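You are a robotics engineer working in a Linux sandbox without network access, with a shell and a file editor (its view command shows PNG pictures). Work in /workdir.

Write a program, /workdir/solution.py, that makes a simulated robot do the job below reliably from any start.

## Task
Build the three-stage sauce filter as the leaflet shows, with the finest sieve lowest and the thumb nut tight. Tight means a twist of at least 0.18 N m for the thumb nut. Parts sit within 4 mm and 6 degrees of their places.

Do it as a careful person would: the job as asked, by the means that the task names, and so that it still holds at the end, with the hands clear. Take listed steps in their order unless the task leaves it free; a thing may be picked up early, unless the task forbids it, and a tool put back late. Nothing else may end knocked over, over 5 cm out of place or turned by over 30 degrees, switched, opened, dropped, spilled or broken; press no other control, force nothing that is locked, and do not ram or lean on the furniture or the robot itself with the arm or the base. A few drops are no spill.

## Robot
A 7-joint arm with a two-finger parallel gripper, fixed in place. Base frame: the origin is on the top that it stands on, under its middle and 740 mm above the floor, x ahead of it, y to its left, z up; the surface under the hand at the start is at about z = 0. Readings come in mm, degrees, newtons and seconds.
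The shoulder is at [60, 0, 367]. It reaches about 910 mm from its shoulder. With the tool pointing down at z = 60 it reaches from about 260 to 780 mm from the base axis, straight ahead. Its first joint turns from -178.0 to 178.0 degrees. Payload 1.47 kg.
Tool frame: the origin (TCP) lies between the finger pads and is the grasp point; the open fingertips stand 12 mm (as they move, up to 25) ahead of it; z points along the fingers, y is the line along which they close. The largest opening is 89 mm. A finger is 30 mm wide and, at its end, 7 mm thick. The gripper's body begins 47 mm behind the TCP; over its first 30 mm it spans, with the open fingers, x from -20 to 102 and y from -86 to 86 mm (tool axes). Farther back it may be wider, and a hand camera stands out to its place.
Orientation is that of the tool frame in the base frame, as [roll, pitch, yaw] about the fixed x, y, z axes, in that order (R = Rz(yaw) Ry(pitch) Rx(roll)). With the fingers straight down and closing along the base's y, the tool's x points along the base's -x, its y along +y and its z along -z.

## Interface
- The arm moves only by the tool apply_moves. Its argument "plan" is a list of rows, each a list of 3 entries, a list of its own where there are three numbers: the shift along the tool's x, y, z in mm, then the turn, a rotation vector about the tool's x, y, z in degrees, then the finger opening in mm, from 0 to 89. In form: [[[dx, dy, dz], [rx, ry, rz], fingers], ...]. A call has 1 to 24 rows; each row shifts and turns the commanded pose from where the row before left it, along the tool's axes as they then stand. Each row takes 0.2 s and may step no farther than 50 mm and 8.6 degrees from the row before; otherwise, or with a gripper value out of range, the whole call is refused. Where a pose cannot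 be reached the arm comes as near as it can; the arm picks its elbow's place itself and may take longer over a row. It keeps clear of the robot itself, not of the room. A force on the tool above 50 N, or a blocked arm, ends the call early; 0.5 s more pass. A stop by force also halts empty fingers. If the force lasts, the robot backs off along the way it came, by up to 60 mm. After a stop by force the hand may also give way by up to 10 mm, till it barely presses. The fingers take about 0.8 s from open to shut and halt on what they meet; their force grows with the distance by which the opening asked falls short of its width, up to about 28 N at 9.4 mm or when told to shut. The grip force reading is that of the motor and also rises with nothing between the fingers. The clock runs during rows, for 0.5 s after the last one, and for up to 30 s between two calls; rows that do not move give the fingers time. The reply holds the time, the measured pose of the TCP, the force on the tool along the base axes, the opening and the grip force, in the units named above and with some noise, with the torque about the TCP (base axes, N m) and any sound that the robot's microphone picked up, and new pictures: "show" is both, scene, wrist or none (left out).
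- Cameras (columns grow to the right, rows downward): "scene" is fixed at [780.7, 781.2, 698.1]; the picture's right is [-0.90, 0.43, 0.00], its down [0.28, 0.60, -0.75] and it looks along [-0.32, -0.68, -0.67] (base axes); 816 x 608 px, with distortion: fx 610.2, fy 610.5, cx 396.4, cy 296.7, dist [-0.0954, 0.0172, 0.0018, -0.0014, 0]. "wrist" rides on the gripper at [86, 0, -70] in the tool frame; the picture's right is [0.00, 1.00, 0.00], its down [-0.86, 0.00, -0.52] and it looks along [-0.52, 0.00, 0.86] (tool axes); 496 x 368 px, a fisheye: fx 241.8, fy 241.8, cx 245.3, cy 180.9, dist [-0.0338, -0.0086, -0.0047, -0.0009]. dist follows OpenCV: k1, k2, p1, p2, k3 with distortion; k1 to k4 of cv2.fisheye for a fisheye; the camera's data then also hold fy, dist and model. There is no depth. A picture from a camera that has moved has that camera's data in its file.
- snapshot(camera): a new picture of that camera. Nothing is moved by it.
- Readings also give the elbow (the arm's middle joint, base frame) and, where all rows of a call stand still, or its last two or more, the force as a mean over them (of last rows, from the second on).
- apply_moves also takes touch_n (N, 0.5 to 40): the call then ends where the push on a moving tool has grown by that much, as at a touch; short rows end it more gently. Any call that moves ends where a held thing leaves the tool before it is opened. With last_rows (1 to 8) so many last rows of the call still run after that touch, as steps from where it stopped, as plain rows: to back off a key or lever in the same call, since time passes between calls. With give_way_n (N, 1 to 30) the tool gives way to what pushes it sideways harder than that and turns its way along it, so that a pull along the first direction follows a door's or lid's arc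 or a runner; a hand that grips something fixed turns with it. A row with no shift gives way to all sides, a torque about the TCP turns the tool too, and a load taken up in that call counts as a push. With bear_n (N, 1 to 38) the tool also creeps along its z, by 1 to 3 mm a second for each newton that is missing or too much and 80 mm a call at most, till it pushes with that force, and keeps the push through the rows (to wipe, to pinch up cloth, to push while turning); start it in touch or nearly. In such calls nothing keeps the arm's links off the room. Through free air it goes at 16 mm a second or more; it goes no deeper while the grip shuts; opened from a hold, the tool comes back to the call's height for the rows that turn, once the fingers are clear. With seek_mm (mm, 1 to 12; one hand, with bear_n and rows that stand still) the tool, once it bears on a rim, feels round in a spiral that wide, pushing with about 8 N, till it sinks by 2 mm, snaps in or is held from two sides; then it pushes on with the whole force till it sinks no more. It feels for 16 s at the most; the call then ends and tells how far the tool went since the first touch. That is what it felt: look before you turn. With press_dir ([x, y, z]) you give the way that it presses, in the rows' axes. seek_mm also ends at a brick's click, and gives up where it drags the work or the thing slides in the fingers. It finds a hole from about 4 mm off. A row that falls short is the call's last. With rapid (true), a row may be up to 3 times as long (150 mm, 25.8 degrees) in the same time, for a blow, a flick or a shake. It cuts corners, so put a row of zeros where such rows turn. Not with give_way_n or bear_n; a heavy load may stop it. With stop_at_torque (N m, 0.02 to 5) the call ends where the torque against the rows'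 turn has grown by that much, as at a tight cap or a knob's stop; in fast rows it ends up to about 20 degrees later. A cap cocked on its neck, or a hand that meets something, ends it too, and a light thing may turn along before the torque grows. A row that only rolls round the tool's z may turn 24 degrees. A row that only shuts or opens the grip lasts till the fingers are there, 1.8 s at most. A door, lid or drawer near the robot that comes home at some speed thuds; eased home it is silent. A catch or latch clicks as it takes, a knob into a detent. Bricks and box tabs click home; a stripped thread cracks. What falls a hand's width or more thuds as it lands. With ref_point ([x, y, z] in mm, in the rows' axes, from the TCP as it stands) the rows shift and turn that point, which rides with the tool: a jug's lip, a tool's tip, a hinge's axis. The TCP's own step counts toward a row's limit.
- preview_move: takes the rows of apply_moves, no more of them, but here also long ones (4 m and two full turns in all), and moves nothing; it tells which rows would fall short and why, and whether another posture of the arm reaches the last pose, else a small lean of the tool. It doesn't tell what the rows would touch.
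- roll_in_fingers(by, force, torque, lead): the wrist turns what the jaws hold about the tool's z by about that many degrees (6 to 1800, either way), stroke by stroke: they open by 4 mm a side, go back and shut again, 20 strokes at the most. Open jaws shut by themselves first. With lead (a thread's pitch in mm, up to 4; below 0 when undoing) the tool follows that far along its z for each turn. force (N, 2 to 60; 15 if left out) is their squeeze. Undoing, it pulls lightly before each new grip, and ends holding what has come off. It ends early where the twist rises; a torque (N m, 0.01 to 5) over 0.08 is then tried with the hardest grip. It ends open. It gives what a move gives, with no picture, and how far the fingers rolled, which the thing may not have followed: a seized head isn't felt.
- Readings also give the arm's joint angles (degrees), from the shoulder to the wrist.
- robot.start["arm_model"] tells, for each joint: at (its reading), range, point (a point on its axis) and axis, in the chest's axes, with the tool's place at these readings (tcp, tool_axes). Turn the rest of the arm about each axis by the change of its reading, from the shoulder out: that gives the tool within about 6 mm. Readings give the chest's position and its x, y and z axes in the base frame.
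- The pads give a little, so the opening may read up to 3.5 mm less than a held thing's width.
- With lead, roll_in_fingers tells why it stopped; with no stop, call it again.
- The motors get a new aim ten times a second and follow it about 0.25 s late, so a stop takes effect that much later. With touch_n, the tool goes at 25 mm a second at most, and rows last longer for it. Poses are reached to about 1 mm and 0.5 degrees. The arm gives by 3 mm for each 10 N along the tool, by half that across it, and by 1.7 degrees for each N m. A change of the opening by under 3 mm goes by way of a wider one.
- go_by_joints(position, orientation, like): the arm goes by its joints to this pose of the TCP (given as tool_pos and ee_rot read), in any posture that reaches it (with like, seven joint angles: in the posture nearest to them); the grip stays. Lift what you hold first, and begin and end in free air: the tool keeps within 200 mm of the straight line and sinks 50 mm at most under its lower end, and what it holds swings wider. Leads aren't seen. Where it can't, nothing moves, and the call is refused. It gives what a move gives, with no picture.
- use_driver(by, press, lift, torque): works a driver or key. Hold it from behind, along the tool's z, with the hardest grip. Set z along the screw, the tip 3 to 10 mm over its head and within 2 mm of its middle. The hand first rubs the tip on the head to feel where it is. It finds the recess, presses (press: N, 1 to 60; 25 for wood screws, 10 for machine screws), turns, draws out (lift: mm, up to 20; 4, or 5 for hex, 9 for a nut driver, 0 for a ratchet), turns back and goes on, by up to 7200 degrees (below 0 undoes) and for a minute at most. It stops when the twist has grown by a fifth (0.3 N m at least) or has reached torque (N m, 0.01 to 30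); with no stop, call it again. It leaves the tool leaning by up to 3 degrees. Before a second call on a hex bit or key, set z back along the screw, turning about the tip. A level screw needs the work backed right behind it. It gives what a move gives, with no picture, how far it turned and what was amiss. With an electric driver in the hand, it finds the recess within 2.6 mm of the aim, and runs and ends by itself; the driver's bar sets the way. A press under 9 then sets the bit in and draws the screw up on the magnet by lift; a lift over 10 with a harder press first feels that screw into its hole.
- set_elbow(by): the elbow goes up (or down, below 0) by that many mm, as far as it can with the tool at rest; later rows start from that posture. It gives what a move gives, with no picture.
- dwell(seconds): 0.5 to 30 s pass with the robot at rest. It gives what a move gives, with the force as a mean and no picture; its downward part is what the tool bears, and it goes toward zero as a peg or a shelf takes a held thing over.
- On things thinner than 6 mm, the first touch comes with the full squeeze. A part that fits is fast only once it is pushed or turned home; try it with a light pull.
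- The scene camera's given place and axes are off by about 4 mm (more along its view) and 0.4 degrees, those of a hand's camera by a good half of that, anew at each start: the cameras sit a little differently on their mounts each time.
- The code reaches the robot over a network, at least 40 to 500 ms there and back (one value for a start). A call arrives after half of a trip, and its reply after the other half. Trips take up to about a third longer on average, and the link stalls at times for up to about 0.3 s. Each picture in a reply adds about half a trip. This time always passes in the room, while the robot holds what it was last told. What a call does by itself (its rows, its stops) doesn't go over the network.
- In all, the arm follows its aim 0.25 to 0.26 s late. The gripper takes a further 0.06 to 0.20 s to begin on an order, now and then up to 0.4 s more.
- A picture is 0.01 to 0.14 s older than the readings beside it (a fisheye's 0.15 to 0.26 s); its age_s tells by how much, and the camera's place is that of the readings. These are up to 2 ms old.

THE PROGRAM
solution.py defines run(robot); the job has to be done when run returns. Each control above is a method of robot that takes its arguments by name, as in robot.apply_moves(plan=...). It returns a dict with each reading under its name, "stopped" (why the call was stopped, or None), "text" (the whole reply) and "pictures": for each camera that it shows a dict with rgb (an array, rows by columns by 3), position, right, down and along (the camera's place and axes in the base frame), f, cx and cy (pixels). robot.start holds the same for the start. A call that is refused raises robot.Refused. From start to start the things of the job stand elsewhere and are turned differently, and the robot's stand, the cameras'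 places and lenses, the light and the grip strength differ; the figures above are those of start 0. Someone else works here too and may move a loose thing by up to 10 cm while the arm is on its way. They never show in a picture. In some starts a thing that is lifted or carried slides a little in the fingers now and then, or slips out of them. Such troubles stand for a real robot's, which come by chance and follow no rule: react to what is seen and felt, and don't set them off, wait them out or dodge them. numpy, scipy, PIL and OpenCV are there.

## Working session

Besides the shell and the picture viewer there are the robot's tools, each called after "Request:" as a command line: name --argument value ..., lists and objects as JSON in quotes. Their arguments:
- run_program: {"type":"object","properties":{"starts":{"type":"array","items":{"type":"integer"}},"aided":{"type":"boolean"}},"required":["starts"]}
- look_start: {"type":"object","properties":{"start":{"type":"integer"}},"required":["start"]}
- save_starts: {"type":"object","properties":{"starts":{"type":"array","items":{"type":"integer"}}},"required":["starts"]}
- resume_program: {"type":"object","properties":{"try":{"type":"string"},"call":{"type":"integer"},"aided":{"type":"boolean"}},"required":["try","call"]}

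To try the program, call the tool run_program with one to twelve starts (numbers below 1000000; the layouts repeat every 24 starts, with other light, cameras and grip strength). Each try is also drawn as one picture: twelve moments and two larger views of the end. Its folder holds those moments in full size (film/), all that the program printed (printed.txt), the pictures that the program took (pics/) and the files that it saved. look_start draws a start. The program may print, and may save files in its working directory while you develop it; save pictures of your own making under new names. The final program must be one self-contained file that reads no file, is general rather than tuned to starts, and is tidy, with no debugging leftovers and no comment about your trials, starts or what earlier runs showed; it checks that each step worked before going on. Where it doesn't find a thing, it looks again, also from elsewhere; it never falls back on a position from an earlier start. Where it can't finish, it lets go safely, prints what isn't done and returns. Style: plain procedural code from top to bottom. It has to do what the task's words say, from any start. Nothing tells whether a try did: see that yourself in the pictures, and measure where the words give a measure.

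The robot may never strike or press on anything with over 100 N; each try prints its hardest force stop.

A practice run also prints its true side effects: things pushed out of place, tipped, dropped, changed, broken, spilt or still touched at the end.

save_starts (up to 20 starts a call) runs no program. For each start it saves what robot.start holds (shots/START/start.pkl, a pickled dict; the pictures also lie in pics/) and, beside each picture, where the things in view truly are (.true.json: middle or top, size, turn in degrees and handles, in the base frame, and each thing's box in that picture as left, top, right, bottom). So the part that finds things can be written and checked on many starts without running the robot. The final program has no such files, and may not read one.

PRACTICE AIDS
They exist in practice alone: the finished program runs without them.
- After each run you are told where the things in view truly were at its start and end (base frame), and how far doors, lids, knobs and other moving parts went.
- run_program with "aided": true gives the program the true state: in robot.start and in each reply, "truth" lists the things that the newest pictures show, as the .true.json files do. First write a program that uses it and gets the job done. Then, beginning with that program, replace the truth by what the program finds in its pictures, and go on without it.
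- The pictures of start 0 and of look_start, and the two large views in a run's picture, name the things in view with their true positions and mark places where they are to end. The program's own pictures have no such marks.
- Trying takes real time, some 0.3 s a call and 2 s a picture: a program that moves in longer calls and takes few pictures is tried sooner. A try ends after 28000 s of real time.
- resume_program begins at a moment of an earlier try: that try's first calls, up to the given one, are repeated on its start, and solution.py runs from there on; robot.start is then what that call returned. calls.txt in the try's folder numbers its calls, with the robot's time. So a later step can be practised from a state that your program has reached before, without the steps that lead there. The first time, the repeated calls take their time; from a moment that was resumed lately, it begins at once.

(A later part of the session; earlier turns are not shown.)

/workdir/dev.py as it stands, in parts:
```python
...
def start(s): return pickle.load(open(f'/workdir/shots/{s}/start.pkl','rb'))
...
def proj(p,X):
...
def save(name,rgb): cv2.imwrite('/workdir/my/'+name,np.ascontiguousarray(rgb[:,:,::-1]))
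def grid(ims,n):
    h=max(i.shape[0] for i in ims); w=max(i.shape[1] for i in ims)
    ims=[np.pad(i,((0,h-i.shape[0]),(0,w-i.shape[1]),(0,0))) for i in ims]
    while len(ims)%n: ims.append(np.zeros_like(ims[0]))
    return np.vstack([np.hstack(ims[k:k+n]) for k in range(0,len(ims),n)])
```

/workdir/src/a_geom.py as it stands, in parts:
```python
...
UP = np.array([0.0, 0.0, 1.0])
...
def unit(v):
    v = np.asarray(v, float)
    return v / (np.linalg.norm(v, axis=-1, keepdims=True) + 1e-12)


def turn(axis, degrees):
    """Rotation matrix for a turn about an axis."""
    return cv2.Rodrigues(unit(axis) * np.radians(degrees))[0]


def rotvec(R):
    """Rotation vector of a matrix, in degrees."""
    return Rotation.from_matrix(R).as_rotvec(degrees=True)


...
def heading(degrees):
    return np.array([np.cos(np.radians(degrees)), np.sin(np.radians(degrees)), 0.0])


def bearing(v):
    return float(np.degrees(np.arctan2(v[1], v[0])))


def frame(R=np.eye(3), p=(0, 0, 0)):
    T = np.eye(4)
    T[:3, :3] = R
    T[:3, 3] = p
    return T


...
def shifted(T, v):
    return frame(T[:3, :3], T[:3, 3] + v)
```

View /workdir/my/a.png

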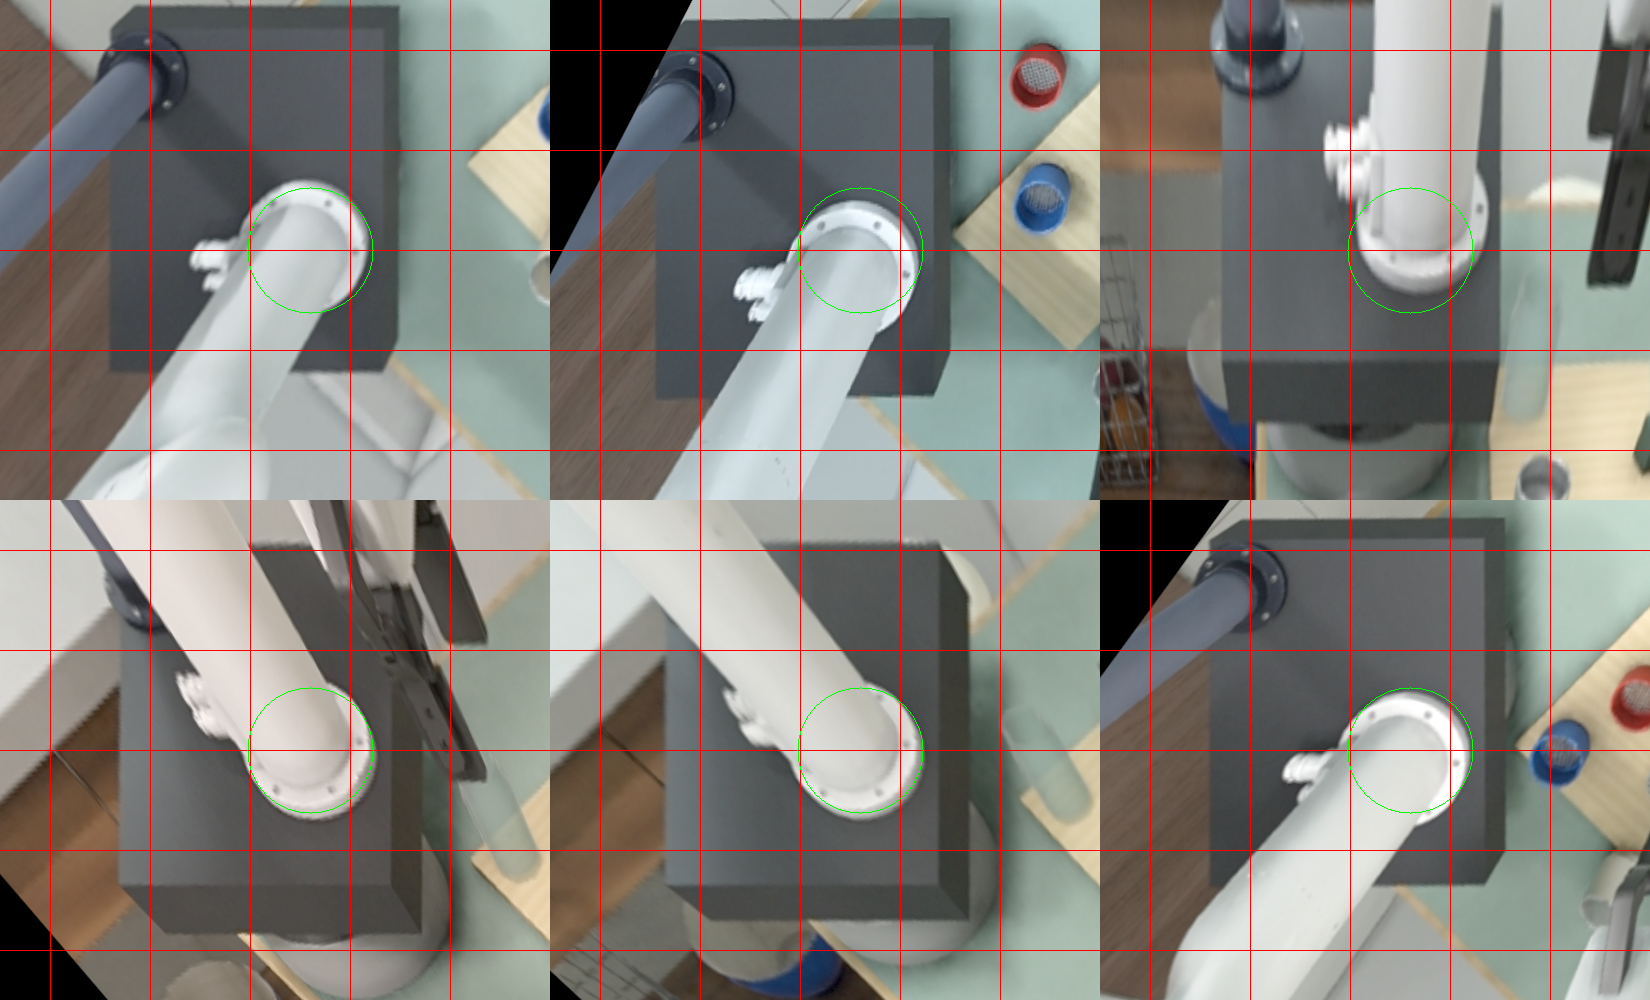

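```bash
cd /workdir; cat > src/b_kin.py <<'EOF'


# ---------------------------------------------------------------- the arm's kinematics

UPPER_ARM = np.array([52.5, 0.0, 293.0])
FOREARM = np.array([-77.5, 0.0, 342.5])
WRIST = np.array([-76.0, 0.0, 246.8])
FLANGE = np.diag([-1.0, -1.0, 1.0])
arm = {}


def learn_arm(start):
    model = start["arm_model"]
    arm["shoulder"] = np.array(start["chest position"]) + model["point"][1]
    arm["range"] = np.array(model["range"])


def about_y(q):
    c, s, o = np.cos(q), np.sin(q), np.zeros_like(q)
    return np.stack([c, o, s, o, o + 1, o, -s, o, c], -1).reshape(*np.shape(q), 3, 3)


def about_z(q):
    c, s, o = np.cos(q), np.sin(q), np.zeros_like(q)
    return np.stack([c, -s, o, s, c, o, o, o, o + 1], -1).reshape(*np.shape(q), 3, 3)


def forward(joints):
    """Tool poses and points along the arm for rows of joint angles."""
    q = np.radians(np.atleast_2d(joints)).T
    R3 = about_z(q[0]) @ about_y(q[1]) @ about_z(q[2])
    R4 = R3 @ about_y(q[3])
    R6 = R4 @ about_z(q[4]) @ about_y(q[5])
    elbow = arm["shoulder"] + R3 @ UPPER_ARM
    wrist = elbow + R4 @ FOREARM
    T = np.tile(np.eye(4), (q.shape[1], 1, 1))
    T[:, :3, :3] = R6 @ about_z(q[6]) @ FLANGE
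    T[:, :3, 3] = wrist + R6 @ WRIST
    back = R4[:, :, 2]
    links = [elbow, wrist - 280 * back, wrist - 210 * back, wrist - 140 * back, wrist - 70 * back, wrist,
             wrist + R6 @ [-76.0, 0, 0], wrist + R6 @ [-76.0, 0, 60]]
    return T, np.stack(links, 1)


def postures(T, rolls=np.arange(-172.0, 173.0, 4.0)):
    """All joint angles that give a tool pose, one family for each angle of the last joint."""
    q7 = np.radians(np.tile(rolls, 2))
    R6 = T[:3, :3] @ FLANGE @ about_z(-q7)
    d = T[:3, 3] - R6 @ WRIST - arm["shoulder"]
    l1, l2 = np.linalg.norm(UPPER_ARM), np.linalg.norm(FOREARM)
    a1, a2 = np.arctan2(UPPER_ARM[0], UPPER_ARM[2]), np.arctan2(FOREARM[0], FOREARM[2])
    bend = ((d * d).sum(1) - l1 * l1 - l2 * l2) / (2 * l1 * l2)
    q4 = a1 - a2 + np.arccos(np.clip(bend, -1, 1))
    a, b = l1 * np.sin(a1 - q4) + FOREARM[0], l1 * np.cos(a1 - q4) + FOREARM[2]
    d6 = np.einsum("nji,nj->ni", R6, d)
    sine = -d6[:, 1] / a
    q5 = np.arcsin(np.clip(sine, -1, 1))
    q5[len(rolls):] = np.pi - q5[len(rolls):]
    q6 = np.arctan2(a * np.cos(q5), b) - np.arctan2(d6[:, 0], d6[:, 2])
    R3 = R6 @ about_y(-q6) @ about_z(-q5) @ about_y(-q4)
    q1 = np.arctan2(R3[:, 1, 2], R3[:, 0, 2])
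    q2 = np.arccos(np.clip(R3[:, 2, 2], -1, 1))
    q3 = np.arctan2(R3[:, 2, 1], -R3[:, 2, 0])
    q = np.stack([q1, q2, q3, q4, q5, q6, q7], 1)[(abs(bend) < 1) & (abs(sine) < 1)]
    q = np.vstack([q, q * [1, -1, 1, 1, 1, 1, 1] + [np.pi, 0, np.pi, 0, 0, 0, 0]])
    q = (np.degrees(q) + 180) % 360 - 180
    return q[((q > arm["range"][:, 0] + 3) & (q < arm["range"][:, 1] - 3)).all(1)]


def strain(q):
    """How awkward postures are: twisted links, joints near their ends, a stretched elbow."""
    room = np.minimum(q - arm["range"][:, 0], arm["range"][:, 1] - q)
    twisted = (q[:, 0] / 110) ** 4 + (q[:, 2] / 70) ** 2 + (q[:, 4] / 70) ** 2
    return twisted + (np.maximum(0, 1 - room / 25) ** 2).sum(1) * 4 + np.maximum(0, (58 - q[:, 3]) / 14) ** 2
EOF
cat >> dev.py <<'EOF'
def load(*names):
    g={}
    exec(''.join(open(f'/workdir/src/{n}.py').read() for n in names),g)
    return g
EOF
python3 -c "
from dev import *
globals().update(load('a_geom','b_kin'))
for s in range(24): print(start(s)['chest position'][2],end=' ')
st=start(0); learn_arm(st)
T,L=forward(st['joint angles']); print(T)
import time
t=time.time();q=postures(T[0]); print(time.time()-t,len(q), abs(forward(q)[0]-T).max()); print(q[np.argsort(strain(q))[:3]])
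for p in ((187,-2,60),(171,-69,25),(198,42,60),(200,81,15),(714,474,60),(798,345,25),(810,-298,30),(700,300,25)):
  for tilt in (-40,-30,-20,-10,0,10,20,30,40):
    b=bearing(np.array(p)-[60,0,0]); out=[]
    for fl in (0,180):
      R=turn(heading(b+90),-tilt)@turn(UP,b+fl)@np.diag([-1,1,-1.])
      q=postures(frame(R,p))
      if len(q): i=strain(q).argmin(); out.append((np.round(q[i]).astype(int).tolist(),round(strain(q)[i],1)))
    if out and min(o[1] for o in out)<5: print(p,tilt,out)
"

```

```text
367.1 367.0 366.8 367.0 366.9 367.1 367.1 366.9 366.9 366.9 366.9 367.0 367.1 367.1 367.2 367.0 367.1 367.1 367.1 367.1 367.1 366.9 367.0 367.2 [[[ -1.    -0.     0.   338.49]
  [ -0.     1.    -0.   327.51]
  [ -0.    -0.    -1.   250.07]
  [  0.     0.     0.     1.  ]]]
0.0010600090026855469 87 1.3642420526593924e-12
[[   6.77   -2.3    42.64  132.39    2.03   49.33 -132.  ]
 [ -24.03   -5.8    72.89  132.31    7.25   49.64 -136.  ]
 [ -31.45   -9.76   79.72  132.14   12.49   50.3  -140.  ]]
(187, -2, 60) -40 [([64, 30, -52, 159, 37, 52, 152], np.float64(1.0)), ([-1, 16, 0, 161, 0, 43, 0], np.float64(0.2))]
(187, -2, 60) -30 [([74, 22, -61, 167, 40, 41, 152], np.float64(2.1)), ([-1, 8, 0, 170, 0, 33, 0], np.float64(1.2))]
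(187, -2, 60) -20 [([62, 66, -70, 160, -103, -61, -84], np.float64(3.3)), ([62, 66, -70, 160, -103, -61, 96], np.float64(3.3))]
(187, -2, 60) -10 [([37, 24, -55, 166, -120, -20, -76], np.float64(4.2)), ([37, 24, -55, 166, -120, -20, 104], np.float64(4.2))]
(171, -69, 25) -40 [([16, 34, -35, 156, 38, 45, 152], np.float64(0.6)), ([-32, 25, 0, 158, 0, 37, 0], np.float64(0.0))]
(171, -69, 25) -30 [([13, 25, -31, 164, 40, 30, 152], np.float64(1.0)), ([-26, 20, -4, 166, 6, 24, -4], np.float64(0.7))]
(171, -69, 25) -20 [([0, 19, -15, 172, 48, 14, 148], np.float64(2.1)), ([0, 19, -15, 172, 48, 14, -32], np.float64(2.1))]
(171, -69, 25) -10 [([32, 73, -62, 168, -77, -66, -100], np.float64(2.9)), ([32, 73, -62, 168, -77, -66, 80], np.float64(2.9))]
(171, -69, 25) 0 [([33, 75, -55, 177, -55, -73, -112], np.float64(4.0)), ([33, 75, -55, 177, -55, -73, 68], np.float64(4.0))]
(171, -69, 25) 40 [([84, 96, 14, 177, 51, -77, -68], np.float64(4.3)), ([84, 96, 14, 177, 51, -77, 112], np.float64(4.3))]
(198, 42, 60) -40 [([-46, 32, 52, 156, -36, 54, -152], np.float64(0.9)), ([17, 17, 0, 158, 0, 45, 0], np.float64(0.0))]
(198, 42, 60) -30 [([-55, 24, 59, 164, -39, 42, -152], np.float64(1.5)), ([17, 9, 0, 166, 0, 34, 0], np.float64(0.7))]
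(198, 42, 60) -20 [([-49, 78, 72, 157, 99, -73, 84], np.float64(3.1)), ([17, 3, 0, 175, 0, 22, 0], np.float64(2.3))]
(198, 42, 60) -10 [([-43, 48, 72, 166, 98, -44, 92], np.float64(3.7)), ([-43, 48, 72, 166, 98, -44, -88], np.float64(3.7))]
(198, 42, 60) 0 [([-6, 9, -2, 171, -125, 0, -80], np.float64(4.7)), ([-6, 9, -2, 171, -125, 0, 100], np.float64(4.7))]
(200, 81, 15) -40 [([-15, 38, 35, 149, -37, 48, -152], np.float64(0.6)), ([30, 29, 0, 151, 0, 39, 0], np.float64(0.0))]
(200, 81, 15) -30 [([-12, 30, 29, 158, -39, 33, -152], np.float64(0.5)), ([30, 24, 0, 160, 0, 26, 0], np.float64(0.1))]
(200, 81, 15) -20 [([3, 22, 14, 166, -40, 15, -152], np.float64(1.1)), ([16, 21, 6, 168, -23, 12, 16], np.float64(1.0))]
(200, 81, 15) -10 [([29, 25, -18, 167, -78, -4, -120], np.float64(2.1)), ([29, 25, -18, 167, -78, -4, 60], np.float64(2.1))]
(200, 81, 15) 0 [([-37, 80, 58, 170, 60, -74, 104], np.float64(2.7)), ([-37, 80, 58, 170, 60, -74, -76], np.float64(2.7))]
(200, 81, 15) 10 [([-23, 69, 41, 178, 33, -73, 128], np.float64(3.7)), ([-23, 69, 41, 178, 33, -73, -52], np.float64(3.7))]
(200, 81, 15) 40 [([-92, 101, -3, 177, -37, -77, 60], np.float64(4.2)), ([-92, 101, -3, 177, -37, -77, -120], np.float64(4.2))]
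(714, 474, 60) 30 [([22, 83, 31, 46, -48, 30, -160], np.float64(2.1)), ([36, 78, 0, 49, 0, 23, 0], np.float64(0.4))]
(714, 474, 60) 40 [([26, 77, 13, 57, -42, 8, -152], np.float64(0.4)), ([36, 75, 0, 61, 0, 4, 0], np.float64(0.0))]
(798, 345, 25) 30 [([33, 95, -34, 26, 45, 34, 168], np.float64(8.1)), ([25, 90, 0, 31, 0, 29, 0], np.float64(3.8))]
(798, 345, 25) 40 [([16, 86, 15, 46, -40, 10, -156], np.float64(1.3)), ([25, 84, 0, 50, 0, 6, 0], np.float64(0.3))]
(810, -298, 30) 30 [([-11, 87, -25, 41, 40, 28, 164], np.float64(3.2)), ([-22, 83, 0, 43, 0, 23, 0], np.float64(1.1))]
(810, -298, 30) 40 [([-12, 82, -14, 52, 43, 8, 152], np.float64(0.6)), ([-22, 80, 0, 56, 0, 4, 0], np.float64(0.0))]
(700, 300, 25) 0 [([12, 82, 35, 42, -39, 64, -168], np.float64(3.9)), ([25, 77, 0, 44, 0, 59, 0], np.float64(1.0))]
(700, 300, 25) 10 [([1, 75, 41, 65, -54, 47, -156], np.float64(1.2)), ([25, 66, 0, 68, 0, 36, 0], np.float64(0.0))]
(700, 300, 25) 20 [([6, 66, 24, 78, -47, 24, -152], np.float64(0.6)), ([25, 62, 0, 81, 0, 17, 0], np.float64(0.0))]
(700, 300, 25) 30 [([18, 62, 4, 87, -34, 1, -152], np.float64(0.3)), ([25, 61, 0, 89, 0, -1, 0], np.float64(0.0))]
(700, 300, 25) 40 [([22, 64, 10, 92, 24, -18, 152], np.float64(0.2)), ([25, 64, 0, 94, 0, -17, 0], np.float64(0.0))]
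```

```bash
cd /workdir; cat > src/x_hand.py <<'EOF'

import pickle, time
def pose_of(r): return frame(Rotation.from_euler('xyz', r['ee_rot'], degrees=True).as_matrix(), r['tool_pos'])
def goj(robot, st, T):
    q=postures(T); c=strain(q)+((q-st['joint angles'])**2).sum(1)/200**2
    q=q[c.argmin()]
    r=robot.go_by_joints(position=T[:3,3].tolist(),orientation=Rotation.from_matrix(T[:3,:3]).as_euler('xyz',degrees=True).tolist(),like=q.tolist())
    print(np.round(q),r['joint angles'],r['time_s'],np.round(np.array(r['tool_pos'])-T[:3,3],1),np.round(rotvec(T[:3,:3].T@pose_of(r)[:3,:3]),2),r['stopped'])
    return r
def run(robot):
    st=robot.start; learn_arm(st); c=st['pictures']['scene']; out=[]
    p=c['position']+c['along']*500+c['down']*130
    for roll,gs in ((0,[89,45,0]),(90,[89,0]),(-90,[89]),(160,[89])):
        z=unit(c['down']); x=unit(c['along']); y=unit(np.cross(z,x)); x=np.cross(y,z)
        T=frame(np.array([x,y,z]).T@turn(UP,roll),p)
        try: st=goj(robot,st,T)
        except robot.Refused as e: print('refused',e); continue
        for g in gs:
            st=robot.apply_moves(plan=[[[0,0,0],[0,0,0],g]]*3,show='both')
            out.append(st)
    print(st['text'])
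    print(robot.preview_move(plan=[[[0,0,400],[0,0,0],50]]))
    print(robot.preview_move(plan=[[[0,0,-20],[0,0,0],50]]))
    pickle.dump(out,open('pics.pkl','wb'))
EOF
cat src/a_geom.py src/b_kin.py src/x_hand.py > solution.py
```

```text
(no output)
```

Request:
run_program --starts '[0]'

```text
start 0: the program ran to its end; ended at 31 s after 13 calls; force stops 0; side effects: none; picture: runs/006_start0/film.png
truly, at the start (base frame, mm): sieve stand middle [501.0, 168.0, 65.0], turned -134.0 degrees; catch jar middle [685.0, 431.0, 42.0], turned -136.0 degrees; long sleeve middle [484.0, 361.0, 41.0], turned -40.0 degrees; ring arm middle [717.0, 325.0, 23.0], turned 134.0 degrees; steel funnel middle [556.0, 306.0, 38.0], turned -136.0 degrees; fine blue sieve middle [272.0, 2.0, 23.0], turned -44.0 degrees; medium yellow sieve middle [375.0, 67.0, 23.0], turned 87.0 degrees; coarse red sieve middle [255.0, 144.0, 13.0], turned -54.0 degrees; feed cup middle [336.0, -162.0, 22.0], turned -62.0 degrees; splash plate middle [262.0, -108.0, 26.0], turned -107.0 degrees; feed cup lid middle [474.0, 12.0, 20.0], turned 65.0 degrees; thumb nut middle [588.0, 230.0, 22.0], turned -20.0 degrees; funnel board middle [655.0, 326.0, 23.0], turned -136.0 degrees; sieve board middle [311.0, -7.0, 5.0], turned -135.0 degrees
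truly, at the end (base frame, mm): catch jar middle [685.0, 431.0, 42.0], turned -136.0 degrees; long sleeve middle [484.0, 361.0, 41.0], turned -40.0 degrees; ring arm middle [717.0, 325.0, 23.0], turned 134.0 degrees; steel funnel middle [556.0, 306.0, 38.0], turned -136.0 degrees; fine blue sieve middle [272.0, 2.0, 23.0], turned -44.0 degrees; medium yellow sieve middle [375.0, 67.0, 23.0], turned 87.0 degrees; coarse red sieve middle [255.0, 144.0, 13.0], turned -54.0 degrees; funnel board middle [655.0, 326.0, 23.0], turned -136.0 degrees
[ 31.  48.  12.  73.  25.  24. 132.] [32.8, 48.1, 9.3, 72.2, 27.7, 25.1, 130.5] 5.9 [0.2 0.2 0.1] [-0.21  0.18 -0.01] None
[  20.   51.   28.   74.    1.   22. -124.] [19.9, 51.1, 27.9, 73.8, 1.3, 22.2, -124.6] 16.6 [-0.3  0.2 -0.2] [-0.12  0.29 -0.02] None
[29. 48. 14. 73. 21. 24. 44.] [29.8, 48.3, 13.7, 73.0, 22.1, 23.6, 43.3] 25.0 [ 0.4 -0.2  0.3] [ 0.02  0.07 -0.07] None
[ 24.  50.  22.  74.  11.  23. -60.] [24.2, 49.5, 21.7, 73.7, 10.0, 22.3, -59.4] 29.9 [-0.4  0.2 -0. ] [-0.14 -0.16 -0.07] None
time_s: 31.1
tool_pos: [657.6, 521.9, 268.5]
ee_rot: [163.0, -38.6, 90.6]
contact_force: [-0.3, 0.1, -0.3]
mean force: [0.13, -0.22, -0.12]
moment: [-0.02, -0.03, 0.02]
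opening: 89.0
gripper_force: 0.1
joint angles: [24.2, 49.5, 21.7, 73.7, 10.0, 22.3, -59.3]
elbow: [282.7, 120.7, 518.4]
joints allow a turn about the tool's z of: [260.0, -150.0]
chest position: [-0.1, -0.0, 367.1]
chest axes: [[1.0, 0.0, 0.0], [0.0, 1.0, 0.0], [0.0, 0.0, 1.0]]
{'stopped': None, 'text': 'would fall short: row 1 (row 1: the arm is stretched; short by 293.0 mm and 0.0 degrees; no clear posture reaches the last pose from here)', 'would fall short': 'row 1 (row 1: the arm is stretched; short by 293.0 mm and 0.0 degrees; no clear posture reaches the last pose from here)', 'pictures': {}}
{'stopped': None, 'text': 'every row is in reach', 'every row is in reach': '', 'pictures': {}}
```

```bash
cd /workdir; cat >> dev.py <<'EOF'
def pose_of(r): return frame(Rotation.from_euler('xyz', r['ee_rot'], degrees=True).as_matrix(), r['tool_pos'])
def plane_view(p,O,U,V,u0,u1,v0,v1,s,step=20,gamma=1):
    us=np.arange(u0,u1,1/s); vs=np.arange(v0,v1,1/s); A,B=np.meshgrid(us,vs)
    uv=proj(p,O+A[...,None]*U+B[...,None]*V).astype(np.float32)
    im=cv2.remap(p['rgb'],uv[...,0],uv[...,1],cv2.INTER_CUBIC)
    im=(255*(im/255.)**gamma).astype(np.uint8)
    if step:
      ov=im.copy()
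      for u in range(int(np.ceil(u0/step))*step,int(u1),step):
        x=int(round((u-u0)*s)); cv2.line(ov,(x,0),(x,im.shape[0]),(255,0,0) if u else (255,255,0),1); cv2.putText(im,str(u),(x+2,10),0,.35,(255,255,0))
      for v in range(int(np.ceil(v0/step))*step,int(v1),step):
        y=int(round((v-v0)*s)); cv2.line(ov,(0,y),(im.shape[1],y),(255,0,0) if v else (255,255,0),1); cv2.putText(im,str(v),(0,y-2),0,.35,(255,255,0))
      im=cv2.addWeighted(im,.7,ov,.3,0)
    return im
EOF
python3 -c "
from dev import *
P=pickle.load(open('runs/006_start0/pics.pkl','rb'))
ims=[]
for i,ax in ((0,1),(1,1),(2,1),(3,0),(5,0),(6,1)):
    st=P[i];T=pose_of(st)
    ims.append(plane_view(st['pictures']['scene'],T[:3,3],T[:3,ax],T[:3,2],-120 if ax else -100,120 if ax else 140,-240,40,2.2,gamma=.7))
save('a.png',grid(ims,3))
save('b.png',grid([cv2.resize((255*(P[i]['pictures']['wrist']['rgb']/255.)**.7).astype(np.uint8),None,fx=1.3,fy=1.3) for i in (0,1,2)],3))
"
```

```text
(no output)
```

View /workdir/my/a.png

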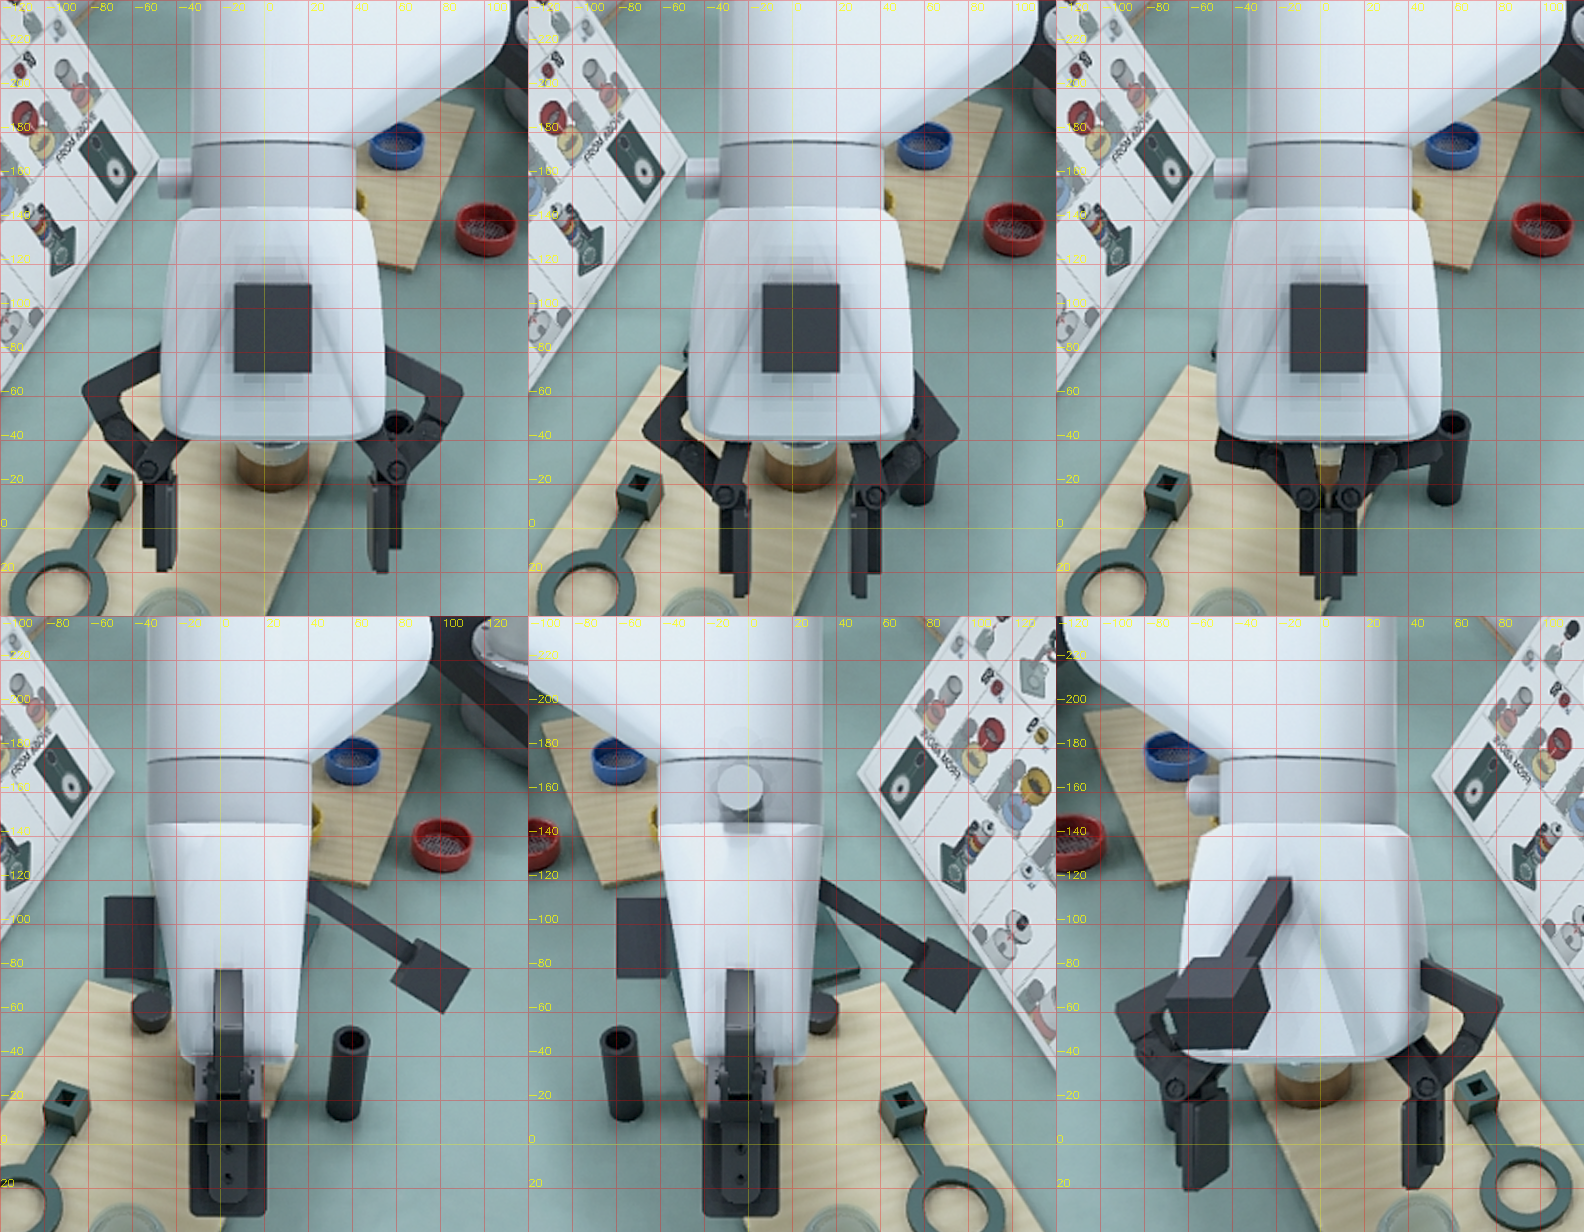

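View /workdir/my/b.png

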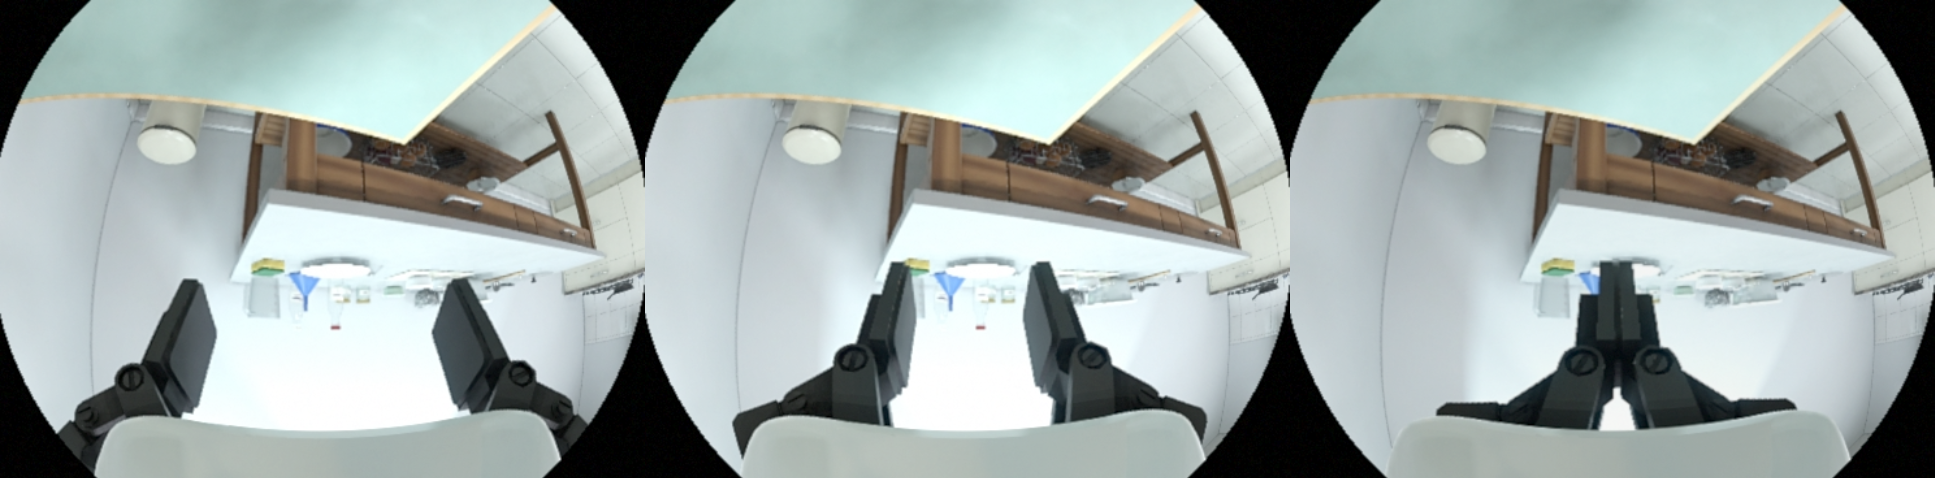

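```bash
cd /workdir
cat > src/x_show.py <<'EOF'

import pickle, time
def pose_of(r): return frame(Rotation.from_euler('xyz', r['ee_rot'], degrees=True).as_matrix(), r['tool_pos'])
S={}
def goj(robot, T):
    st=S['st']
    q=postures(T); c=strain(q)+((q-st['joint angles'])**2).sum(1)/200**2
    q=q[c.argmin()]
    S['st']=robot.go_by_joints(position=T[:3,3].tolist(),orientation=Rotation.from_matrix(T[:3,:3]).as_euler('xyz',degrees=True).tolist(),like=q.tolist())
def line(robot,T,g,**kw):
    T0=pose_of(S['st']); rv=rotvec(T0[:3,:3].T@T[:3,:3]); d=T[:3,3]-T0[:3,3]
    n=int(max(1,np.ceil(np.linalg.norm(d)/20),np.ceil(np.linalg.norm(rv)/6)))
    rows=[[((T0[:3,:3]@turn(rv,np.linalg.norm(rv)*i/n)).T@d/n).tolist(),(rv/n).tolist(),g] for i in range(n)]
    S['st']=robot.apply_moves(plan=rows+[[[0,0,0],[0,0,0],g]]*2,**kw)
    st=S['st'];print('  line',np.round(np.array(st['tool_pos'])-T[:3,3],1),np.round(rotvec(T[:3,:3].T@pose_of(st)[:3,:3]),2),st['stopped'],st['mean force'] if 'mean force' in st else None,st['opening'],st['gripper_force'])
def tip(g): return 12+np.sqrt(55**2-(g/2-9)**2)-42.04
def run(robot):
    st=S['st']=robot.start; learn_arm(st); c=st['pictures']['scene']; out=[]
    def snap(tag,cam):
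        out.append((tag,robot.snapshot(camera=cam)['pictures'][cam],S['st']))
    D=np.diag([-1,1,-1.])
    def down(b): return turn(UP,b)@D
    # stand
    for b in (0,60,-60,130):
        for xy,z in (((458,28),150),((410,80),150)):
            R=down(b); T=frame(R,np.array([*xy,z])-R@[45,0,0])
            goj(robot,shifted(T,[0,0,60])); line(robot,T,89); snap('stand','wrist')
            line(robot,shifted(T,[0,0,60]),89)
    for name,xy,tz,w,b in (('lid',(306,11),27,18,0),('plate',(256,-96),30,12,-25),('yellow',(249,-242),13,58,-50),('cup',(203,-172),38,58,-50),('funnel',(488,243),51,58,-30),('sleeve',(522,170),72,26,-20),('jar',(722,223),40,54,20),('arm',(612,228),19,26,45)):
        print(name)
        R=down(b); T=frame(R,[*xy,tz+tip(w)]); H=frame(R,[*xy,230])
        goj(robot,H)
        line(robot,frame(R,T[:3,3]+[0,0,50]-R@[45,0,0]),89); snap(name+' top','wrist')
        line(robot,shifted(T,[0,0,50]),min(89,w+22)); snap(name+' pre','wrist')
        line(robot,T,min(89,w+22)); line(robot,T,0); line(robot,H,0); snap(name+' held','wrist')
        for el in (0,55):
            z=unit(c['down'])*np.cos(np.radians(el))-unit(c['along'])*np.sin(np.radians(el)); y=unit(c['right']); y=unit(y-z*(y@z))
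            for sg in (1,-1):
                Rs=np.array([np.cross(y*sg,z),y*sg,z]).T
                if sg==1: Rs=Rs@turn(UP,90 if name=='arm' else 0)
                else: continue
                Ts=frame(Rs,c['position']+c['along']*(290 if el==0 else 300)-z*35)
                try: goj(robot,Ts); snap(name+' show','scene')
                except Exception as e: print('refused',e)
        try: goj(robot,frame(down(30),[500,300,330]))
        except Exception as e: print('refused',e)
        goj(robot,H); line(robot,shifted(T,[0,0,1]),0); line(robot,shifted(T,[0,0,1]),min(89,w+22)); line(robot,H,min(89,w+22))
    for b in (0,90,-70):
        R=down(b); T=frame(R,np.array([578,92,60])-R@[45,0,0])
        goj(robot,shifted(T,[0,0,170])); 
        if b!=0: T=shifted(T,[0,0,20])
        line(robot,T,40); snap('nut','wrist'); line(robot,shifted(T,[0,0,170]),40)
    pickle.dump(out,open('pics.pkl','wb'))
EOF
cat src/a_geom.py src/b_kin.py src/x_show.py > solution.py
```

```text
(no output)
```

Request:
run_program --starts '[21]'

```text
start 21: the program crashed; ended at 105 s after 64 calls; force stops 1, the hardest at 50 N; side effects: sieve splash is still touched; picture: runs/007_start21/film.png
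truly, at the start (base frame, mm): sieve stand middle [424.0, 65.0, 65.0], turned -137.0 degrees; catch jar middle [722.0, 223.0, 32.0], turned -143.0 degrees; long sleeve middle [522.0, 170.0, 51.0], turned 57.0 degrees; ring arm middle [649.0, 265.0, 23.0], turned 135.0 degrees; steel funnel middle [488.0, 243.0, 38.0], turned -135.0 degrees; fine blue sieve middle [200.0, 81.0, 13.0], turned 60.0 degrees; medium yellow sieve middle [249.0, -242.0, 14.0], turned 179.0 degrees; coarse red sieve middle [202.0, -39.0, 23.0], turned -135.0 degrees; feed cup middle [203.0, -172.0, 32.0], turned -135.0 degrees; splash plate middle [256.0, -96.0, 26.0], turned -65.0 degrees; feed cup lid middle [306.0, 11.0, 24.0], turned -90.0 degrees; thumb nut middle [578.0, 92.0, 15.0], turned 108.0 degrees; funnel board middle [587.0, 264.0, 23.0], turned -135.0 degrees
truly, at the end (base frame, mm): sieve stand middle [424.0, 65.0, 65.0], turned -137.0 degrees; catch jar middle [722.0, 223.0, 32.0], turned -143.0 degrees; long sleeve middle [522.0, 170.0, 51.0], turned 57.0 degrees; ring arm middle [649.0, 265.0, 23.0], turned 135.0 degrees; steel funnel middle [488.0, 243.0, 38.0], turned -135.0 degrees; fine blue sieve middle [200.0, 81.0, 13.0], turned 60.0 degrees; medium yellow sieve middle [249.0, -242.0, 14.0], turned 179.0 degrees; coarse red sieve middle [202.0, -39.0, 23.0], turned -135.0 degrees; feed cup middle [203.0, -172.0, 32.0], turned -135.0 degrees; splash plate middle [500.0, 300.0, 300.0], turned -10.0 degrees; feed cup lid middle [306.0, 8.0, 24.0], turned -90.0 degrees; thumb nut middle [578.0, 92.0, 15.0], turned 108.0 degrees; funnel board middle [587.0, 264.0, 23.0], turned -135.0 degrees
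e [-3.2  0.5 -4. ] [-0.2  0.2 -0.1] None [-0.29, 0.09, 0.13] 88.8 0.0
  line [-1.7 -0.2 -0.4] [ 0.   0.1 -0.1] None [0.34, 0.2, -0.38] 88.8 0.1
  line [-0.7  1.8  0.1] [-0.1 -0.2  0.4] None [-0.43, 0.02, 0.22] 88.8 0.2
  line [-0.5  0.   0.3] [ 0.2 -0.3  0. ] None [0.09, 0.17, -0.05] 88.8 0.1
  line [1.  1.5 1.8] [-0.1  0.  -0. ] None [-0.52, -0.03, 0.33] 88.8 0.1
lid
  line [-0.6  1.3  1.1] [-0.2  0.  -0.4] None [0.2, -0.19, -0.52] 88.8 0.1
  line [29.5  0.9 -0.4] [-0.2 -0.1  0.1] None None 40.3 0.1
  line [29.6  0.9 49.6] [-0.2 -0.1  0.1] None None 40.3 0.0
  line [29.6  0.9 49.6] [-0.2 -0.1  0.1] None None 0.0 20.7
  line [-1.4  1.  -0.4] [0.2 0.  0.1] None [-0.39, 0.13, 0.13] 0.0 20.3
  line [2.3 1.7 8.2] [0. 0. 0.] stopped in row 11: the force on the tool passed its limit at 50 N (the readings are from after the stop); the commanded pose is now the measured one [-10.47, -9.83, 48.29] 0.0 20.4
  line [1.8 0.1 0.6] [ 0.1 -0.1  0.1] None [0.0, -1.78, 5.53] 41.7 1.5
  line [-1.9 -0.3  0.7] [-0.2  0.1  0. ] None [-0.29, -0.15, 0.6] 40.1 0.1
plate
  line [-2.1 -0.2 -0.2] [0.1 0.  0.3] None [0.55, -0.35, -0.16] 88.8 0.0
  line [1.6 0.2 1. ] [ 0.1  0.1 -0.2] None [-0.21, -0.02, -0.02] 34.1 0.1
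  line [ 0.4  0.6 -1.9] [-0.4  0.2  0.3] None [0.02, -0.04, -0.22] 34.1 0.1
  line [0.2 0.  0.5] [ 0.1 -0.4 -0.2] None [0.29, -0.32, 0.19] 12.8 28.0
  line [ 1.3 -0.2  1.5] [-0.   0.  -0.2] None [-0.17, 0.04, 0.23] 12.8 27.9
refused it found no way there; nothing moved
Traceback (most recent call last):
  File "solution.py", line 182, in run
    goj(robot,H); line(robot,shifted(T,[0,0,1]),0); line(robot,shifted(T,[0,0,1]),min(89,w+22)); line(robot,H,min(89,w+22))
    ~~~^^^^^^^^^
  File "solution.py", line 144, in goj
    S['st']=robot.go_by_joints(position=T[:3,3].tolist(),orientation=Rotation.from_matrix(T[:3,:3]).as_euler('xyz',degrees=True).tolist(),like=q.tolist())
            ~~~~~~~~~~~~~~~~~~^^^^^^^^^^^^^^^^^^^^^^^^^^^^^^^^^^^^^^^^^^^^^^^^^^^^^^^^^^^^^^^^^^^^^^^^^^^^^^^^^^^^^^^^^^^^^^^^^^^^^^^^^^^^^^^^^^^^^^^^^^^^
Refused: it found no way there; nothing moved
```

```bash
cd /workdir; head -22 runs/007_start21/printed.txt | cut -c1-150; sed -n 30,46p runs/007_start21/calls.txt | cut -c1-300; ls runs/007_start21/pics | tr '\n' ' '
```

```text
  line [ 0.5 -2.5  2.6] [ 0.   0.1 -0.2] None [0.39, -0.14, -0.12] 88.8 0.1
  line [-2.7  0.8 -2.3] [ 0.  -0.1  0.3] None [0.04, -0.22, -0.08] 88.8 0.0
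  line [-0.6  2.7 -0.1] [-0.1  0.1  0. ] None [0.28, 0.11, -0.31] 88.8 0.0
  line [ 1.4 -2.5  0. ] [-0.1  0.1  0. ] None [-0.09, -0.21, 0.47] 88.8 0.1
  line [ 1.9 -0.5 -0.6] [-0.1 -0.1 -0.2] None [0.16, 0.12, -0.45] 88.8 0.1
  line [-2.6  0.2  0.2] [0.2 0.2 0.2] None [-0.04, -0.04, 0.16] 88.8 0.0
  line [-0.2 -1.7 -0.2] [-0.1 -0.1 -0.2] None [0.2, 0.29, -0.09] 88.8 0.0
  line [ 0.6  2.1 -1. ] [-0.1 -0.2 -0.2] None [-0.13, 0.16, -0.04] 88.8 0.1
  line [-0.2 -0.2 -1.7] [-0.1  0.3  0. ] None [0.04, -0.18, 0.02] 88.8 0.1
  line [-0.4  0.2  2.4] [ 0.1 -0.1  0. ] None [-0.48, 0.18, -0.05] 88.8 0.1
  line [0.7 0.9 2.8] [-0.2  0.2  0. ] None [0.57, -0.04, 0.07] 88.8 0.1
  line [-3.2  0.5 -4. ] [-0.2  0.2 -0.1] None [-0.29, 0.09, 0.13] 88.8 0.0
  line [-1.7 -0.2 -0.4] [ 0.   0.1 -0.1] None [0.34, 0.2, -0.38] 88.8 0.1
  line [-0.7  1.8  0.1] [-0.1 -0.2  0.4] None [-0.43, 0.02, 0.22] 88.8 0.2
  line [-0.5  0.   0.3] [ 0.2 -0.3  0. ] None [0.09, 0.17, -0.05] 88.8 0.1
  line [1.  1.5 1.8] [-0.1  0.  -0. ] None [-0.52, -0.03, 0.33] 88.8 0.1
lid
  line [-0.6  1.3  1.1] [-0.2  0.  -0.4] None [0.2, -0.19, -0.52] 88.8 0.1
  line [29.5  0.9 -0.4] [-0.2 -0.1  0.1] None None 40.3 0.1
  line [29.6  0.9 49.6] [-0.2 -0.1  0.1] None None 40.3 0.0
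  line [29.6  0.9 49.6] [-0.2 -0.1  0.1] None None 0.0 20.7
  line [-1.4  1.  -0.4] [0.2 0.  0.1] None [-0.39, 0.13, 0.13] 0.0 20.3
30 50.3 s apply_moves
31 50.4 s snapshot
32 52.0 s apply_moves
33 54.5 s go_by_joints
34 56.8 s apply_moves
35 56.9 s snapshot
36 58.4 s apply_moves
37 58.5 s snapshot
38 59.3 s apply_moves
39 60.6 s apply_moves
40 63.0 s apply_moves
41 63.0 s snapshot
42 66.2 s go_by_joints
43 66.3 s snapshot
44 69.6 s go_by_joints
45 69.7 s snapshot
46 74.0 s go_by_joints
000_scene.json 000_scene.png 000_wrist.json 000_wrist.png 003_wrist.json 003_wrist.png 008_wrist.json 008_wrist.png 013_wrist.json 013_wrist.png 018_wrist.json 018_wrist.png 023_wrist.json 023_wrist.png 028_wrist.json 028_wrist.png 033_wrist.json 033_wrist.png 038_wrist.json 038_wrist.png 043_wrist.json 043_wrist.png 045_wrist.json 045_wrist.png 050_wrist.json 050_wrist.png 052_scene.json 052_scene.png 054_scene.json 054_scene.png 064_wrist.json 064_wrist.png 067_wrist.json 067_wrist.png 072_wrist.json 072_wrist.png 076_scene.json 076_scene.png 
```

```bash
cd /workdir; cat > src/z_log.py <<'EOF'


# ---- development only: record every call
import pickle as _pickle, time as _time, traceback as _tb
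_run = run
class _Logged:
    def __init__(self, robot):
        self._r = robot; self.start = robot.start; self.Refused = robot.Refused; self.log = [("start", {}, robot.start)]
    def __getattr__(self, name):
        f = getattr(self._r, name)
        def call(**kw):
            try: r = f(**kw)
            except self.Refused as e:
                self.log.append((name, kw, {"refused": str(e)})); raise
            self.log.append((name, kw, r)); return r
        return call
def run(robot):
    L = _Logged(robot)
    try: _run(L)
    finally:
        _pickle.dump(L.log, open("log.pkl", "wb")); print("cpu", round(_time.process_time(), 1))
EOF
python3 - <<'EOF'
s=open('/workdir/src/x_show.py').read()
s=s[:s.index('def run(robot)')]
s+='''
def run(robot):
    st=S['st']=robot.start; learn_arm(st)
    D=np.diag([-1,1,-1.])
    def down(b): return turn(UP,b)@D
    goj(robot,frame(down(130),[410,80,230]))
    R=down(0); T=frame(R,[306,11,52]); H=frame(R,[306,11,230])
    goj(robot,H); print(S['st']['joint angles'])
    line(robot,frame(R,T[:3,3]+[0,0,50]-R@[45,0,0]),89); print(S['st']['text'])
    line(robot,shifted(T,[0,0,50]),40); print(S['st']['text'])
    H=frame(R,[450,-100,230])
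    goj(robot,H)
    C=H.copy()
    def rel(d,n,extra=0,**kw):
        nonlocal C
        st=S['st']=robot.apply_moves(plan=[[list(np.array(d,float)/n),[0,0,0],40]]*n+[[[0,0,0],[0,0,0],40]]*extra,**kw)
        C=shifted(C,C[:3,:3]@d)
        print(d,n,extra,np.round(np.array(st['tool_pos'])-C[:3,3],1),np.round(rotvec(C[:3,:3].T@pose_of(st)[:3,:3]),2),st['time_s'])
    rel([0,0,0],1)
    for k in range(2):
      for d in ([0,0,60],[40,0,0],[0,40,0],[-40,0,0],[0,-40,0],[0,0,-60]):
        rel(d,3 if k else 12); rel([0,0,0],1); rel([0,0,0],5)
    for d in ([1,0,0],[1,0,0],[-1,0,0],[-1,0,0],[0,.5,0],[0,.5,0],[0,.5,0],[0,-.5,0],[0,-.5,0],[0,0,.5],[0,0,.5],[0,0,-.5]): rel(d,1)
'''
open('/workdir/src/x_t.py','w').write(s)
EOF
cat src/a_geom.py src/b_kin.py src/x_t.py src/z_log.py > solution.py
```

```text
(no output)
```

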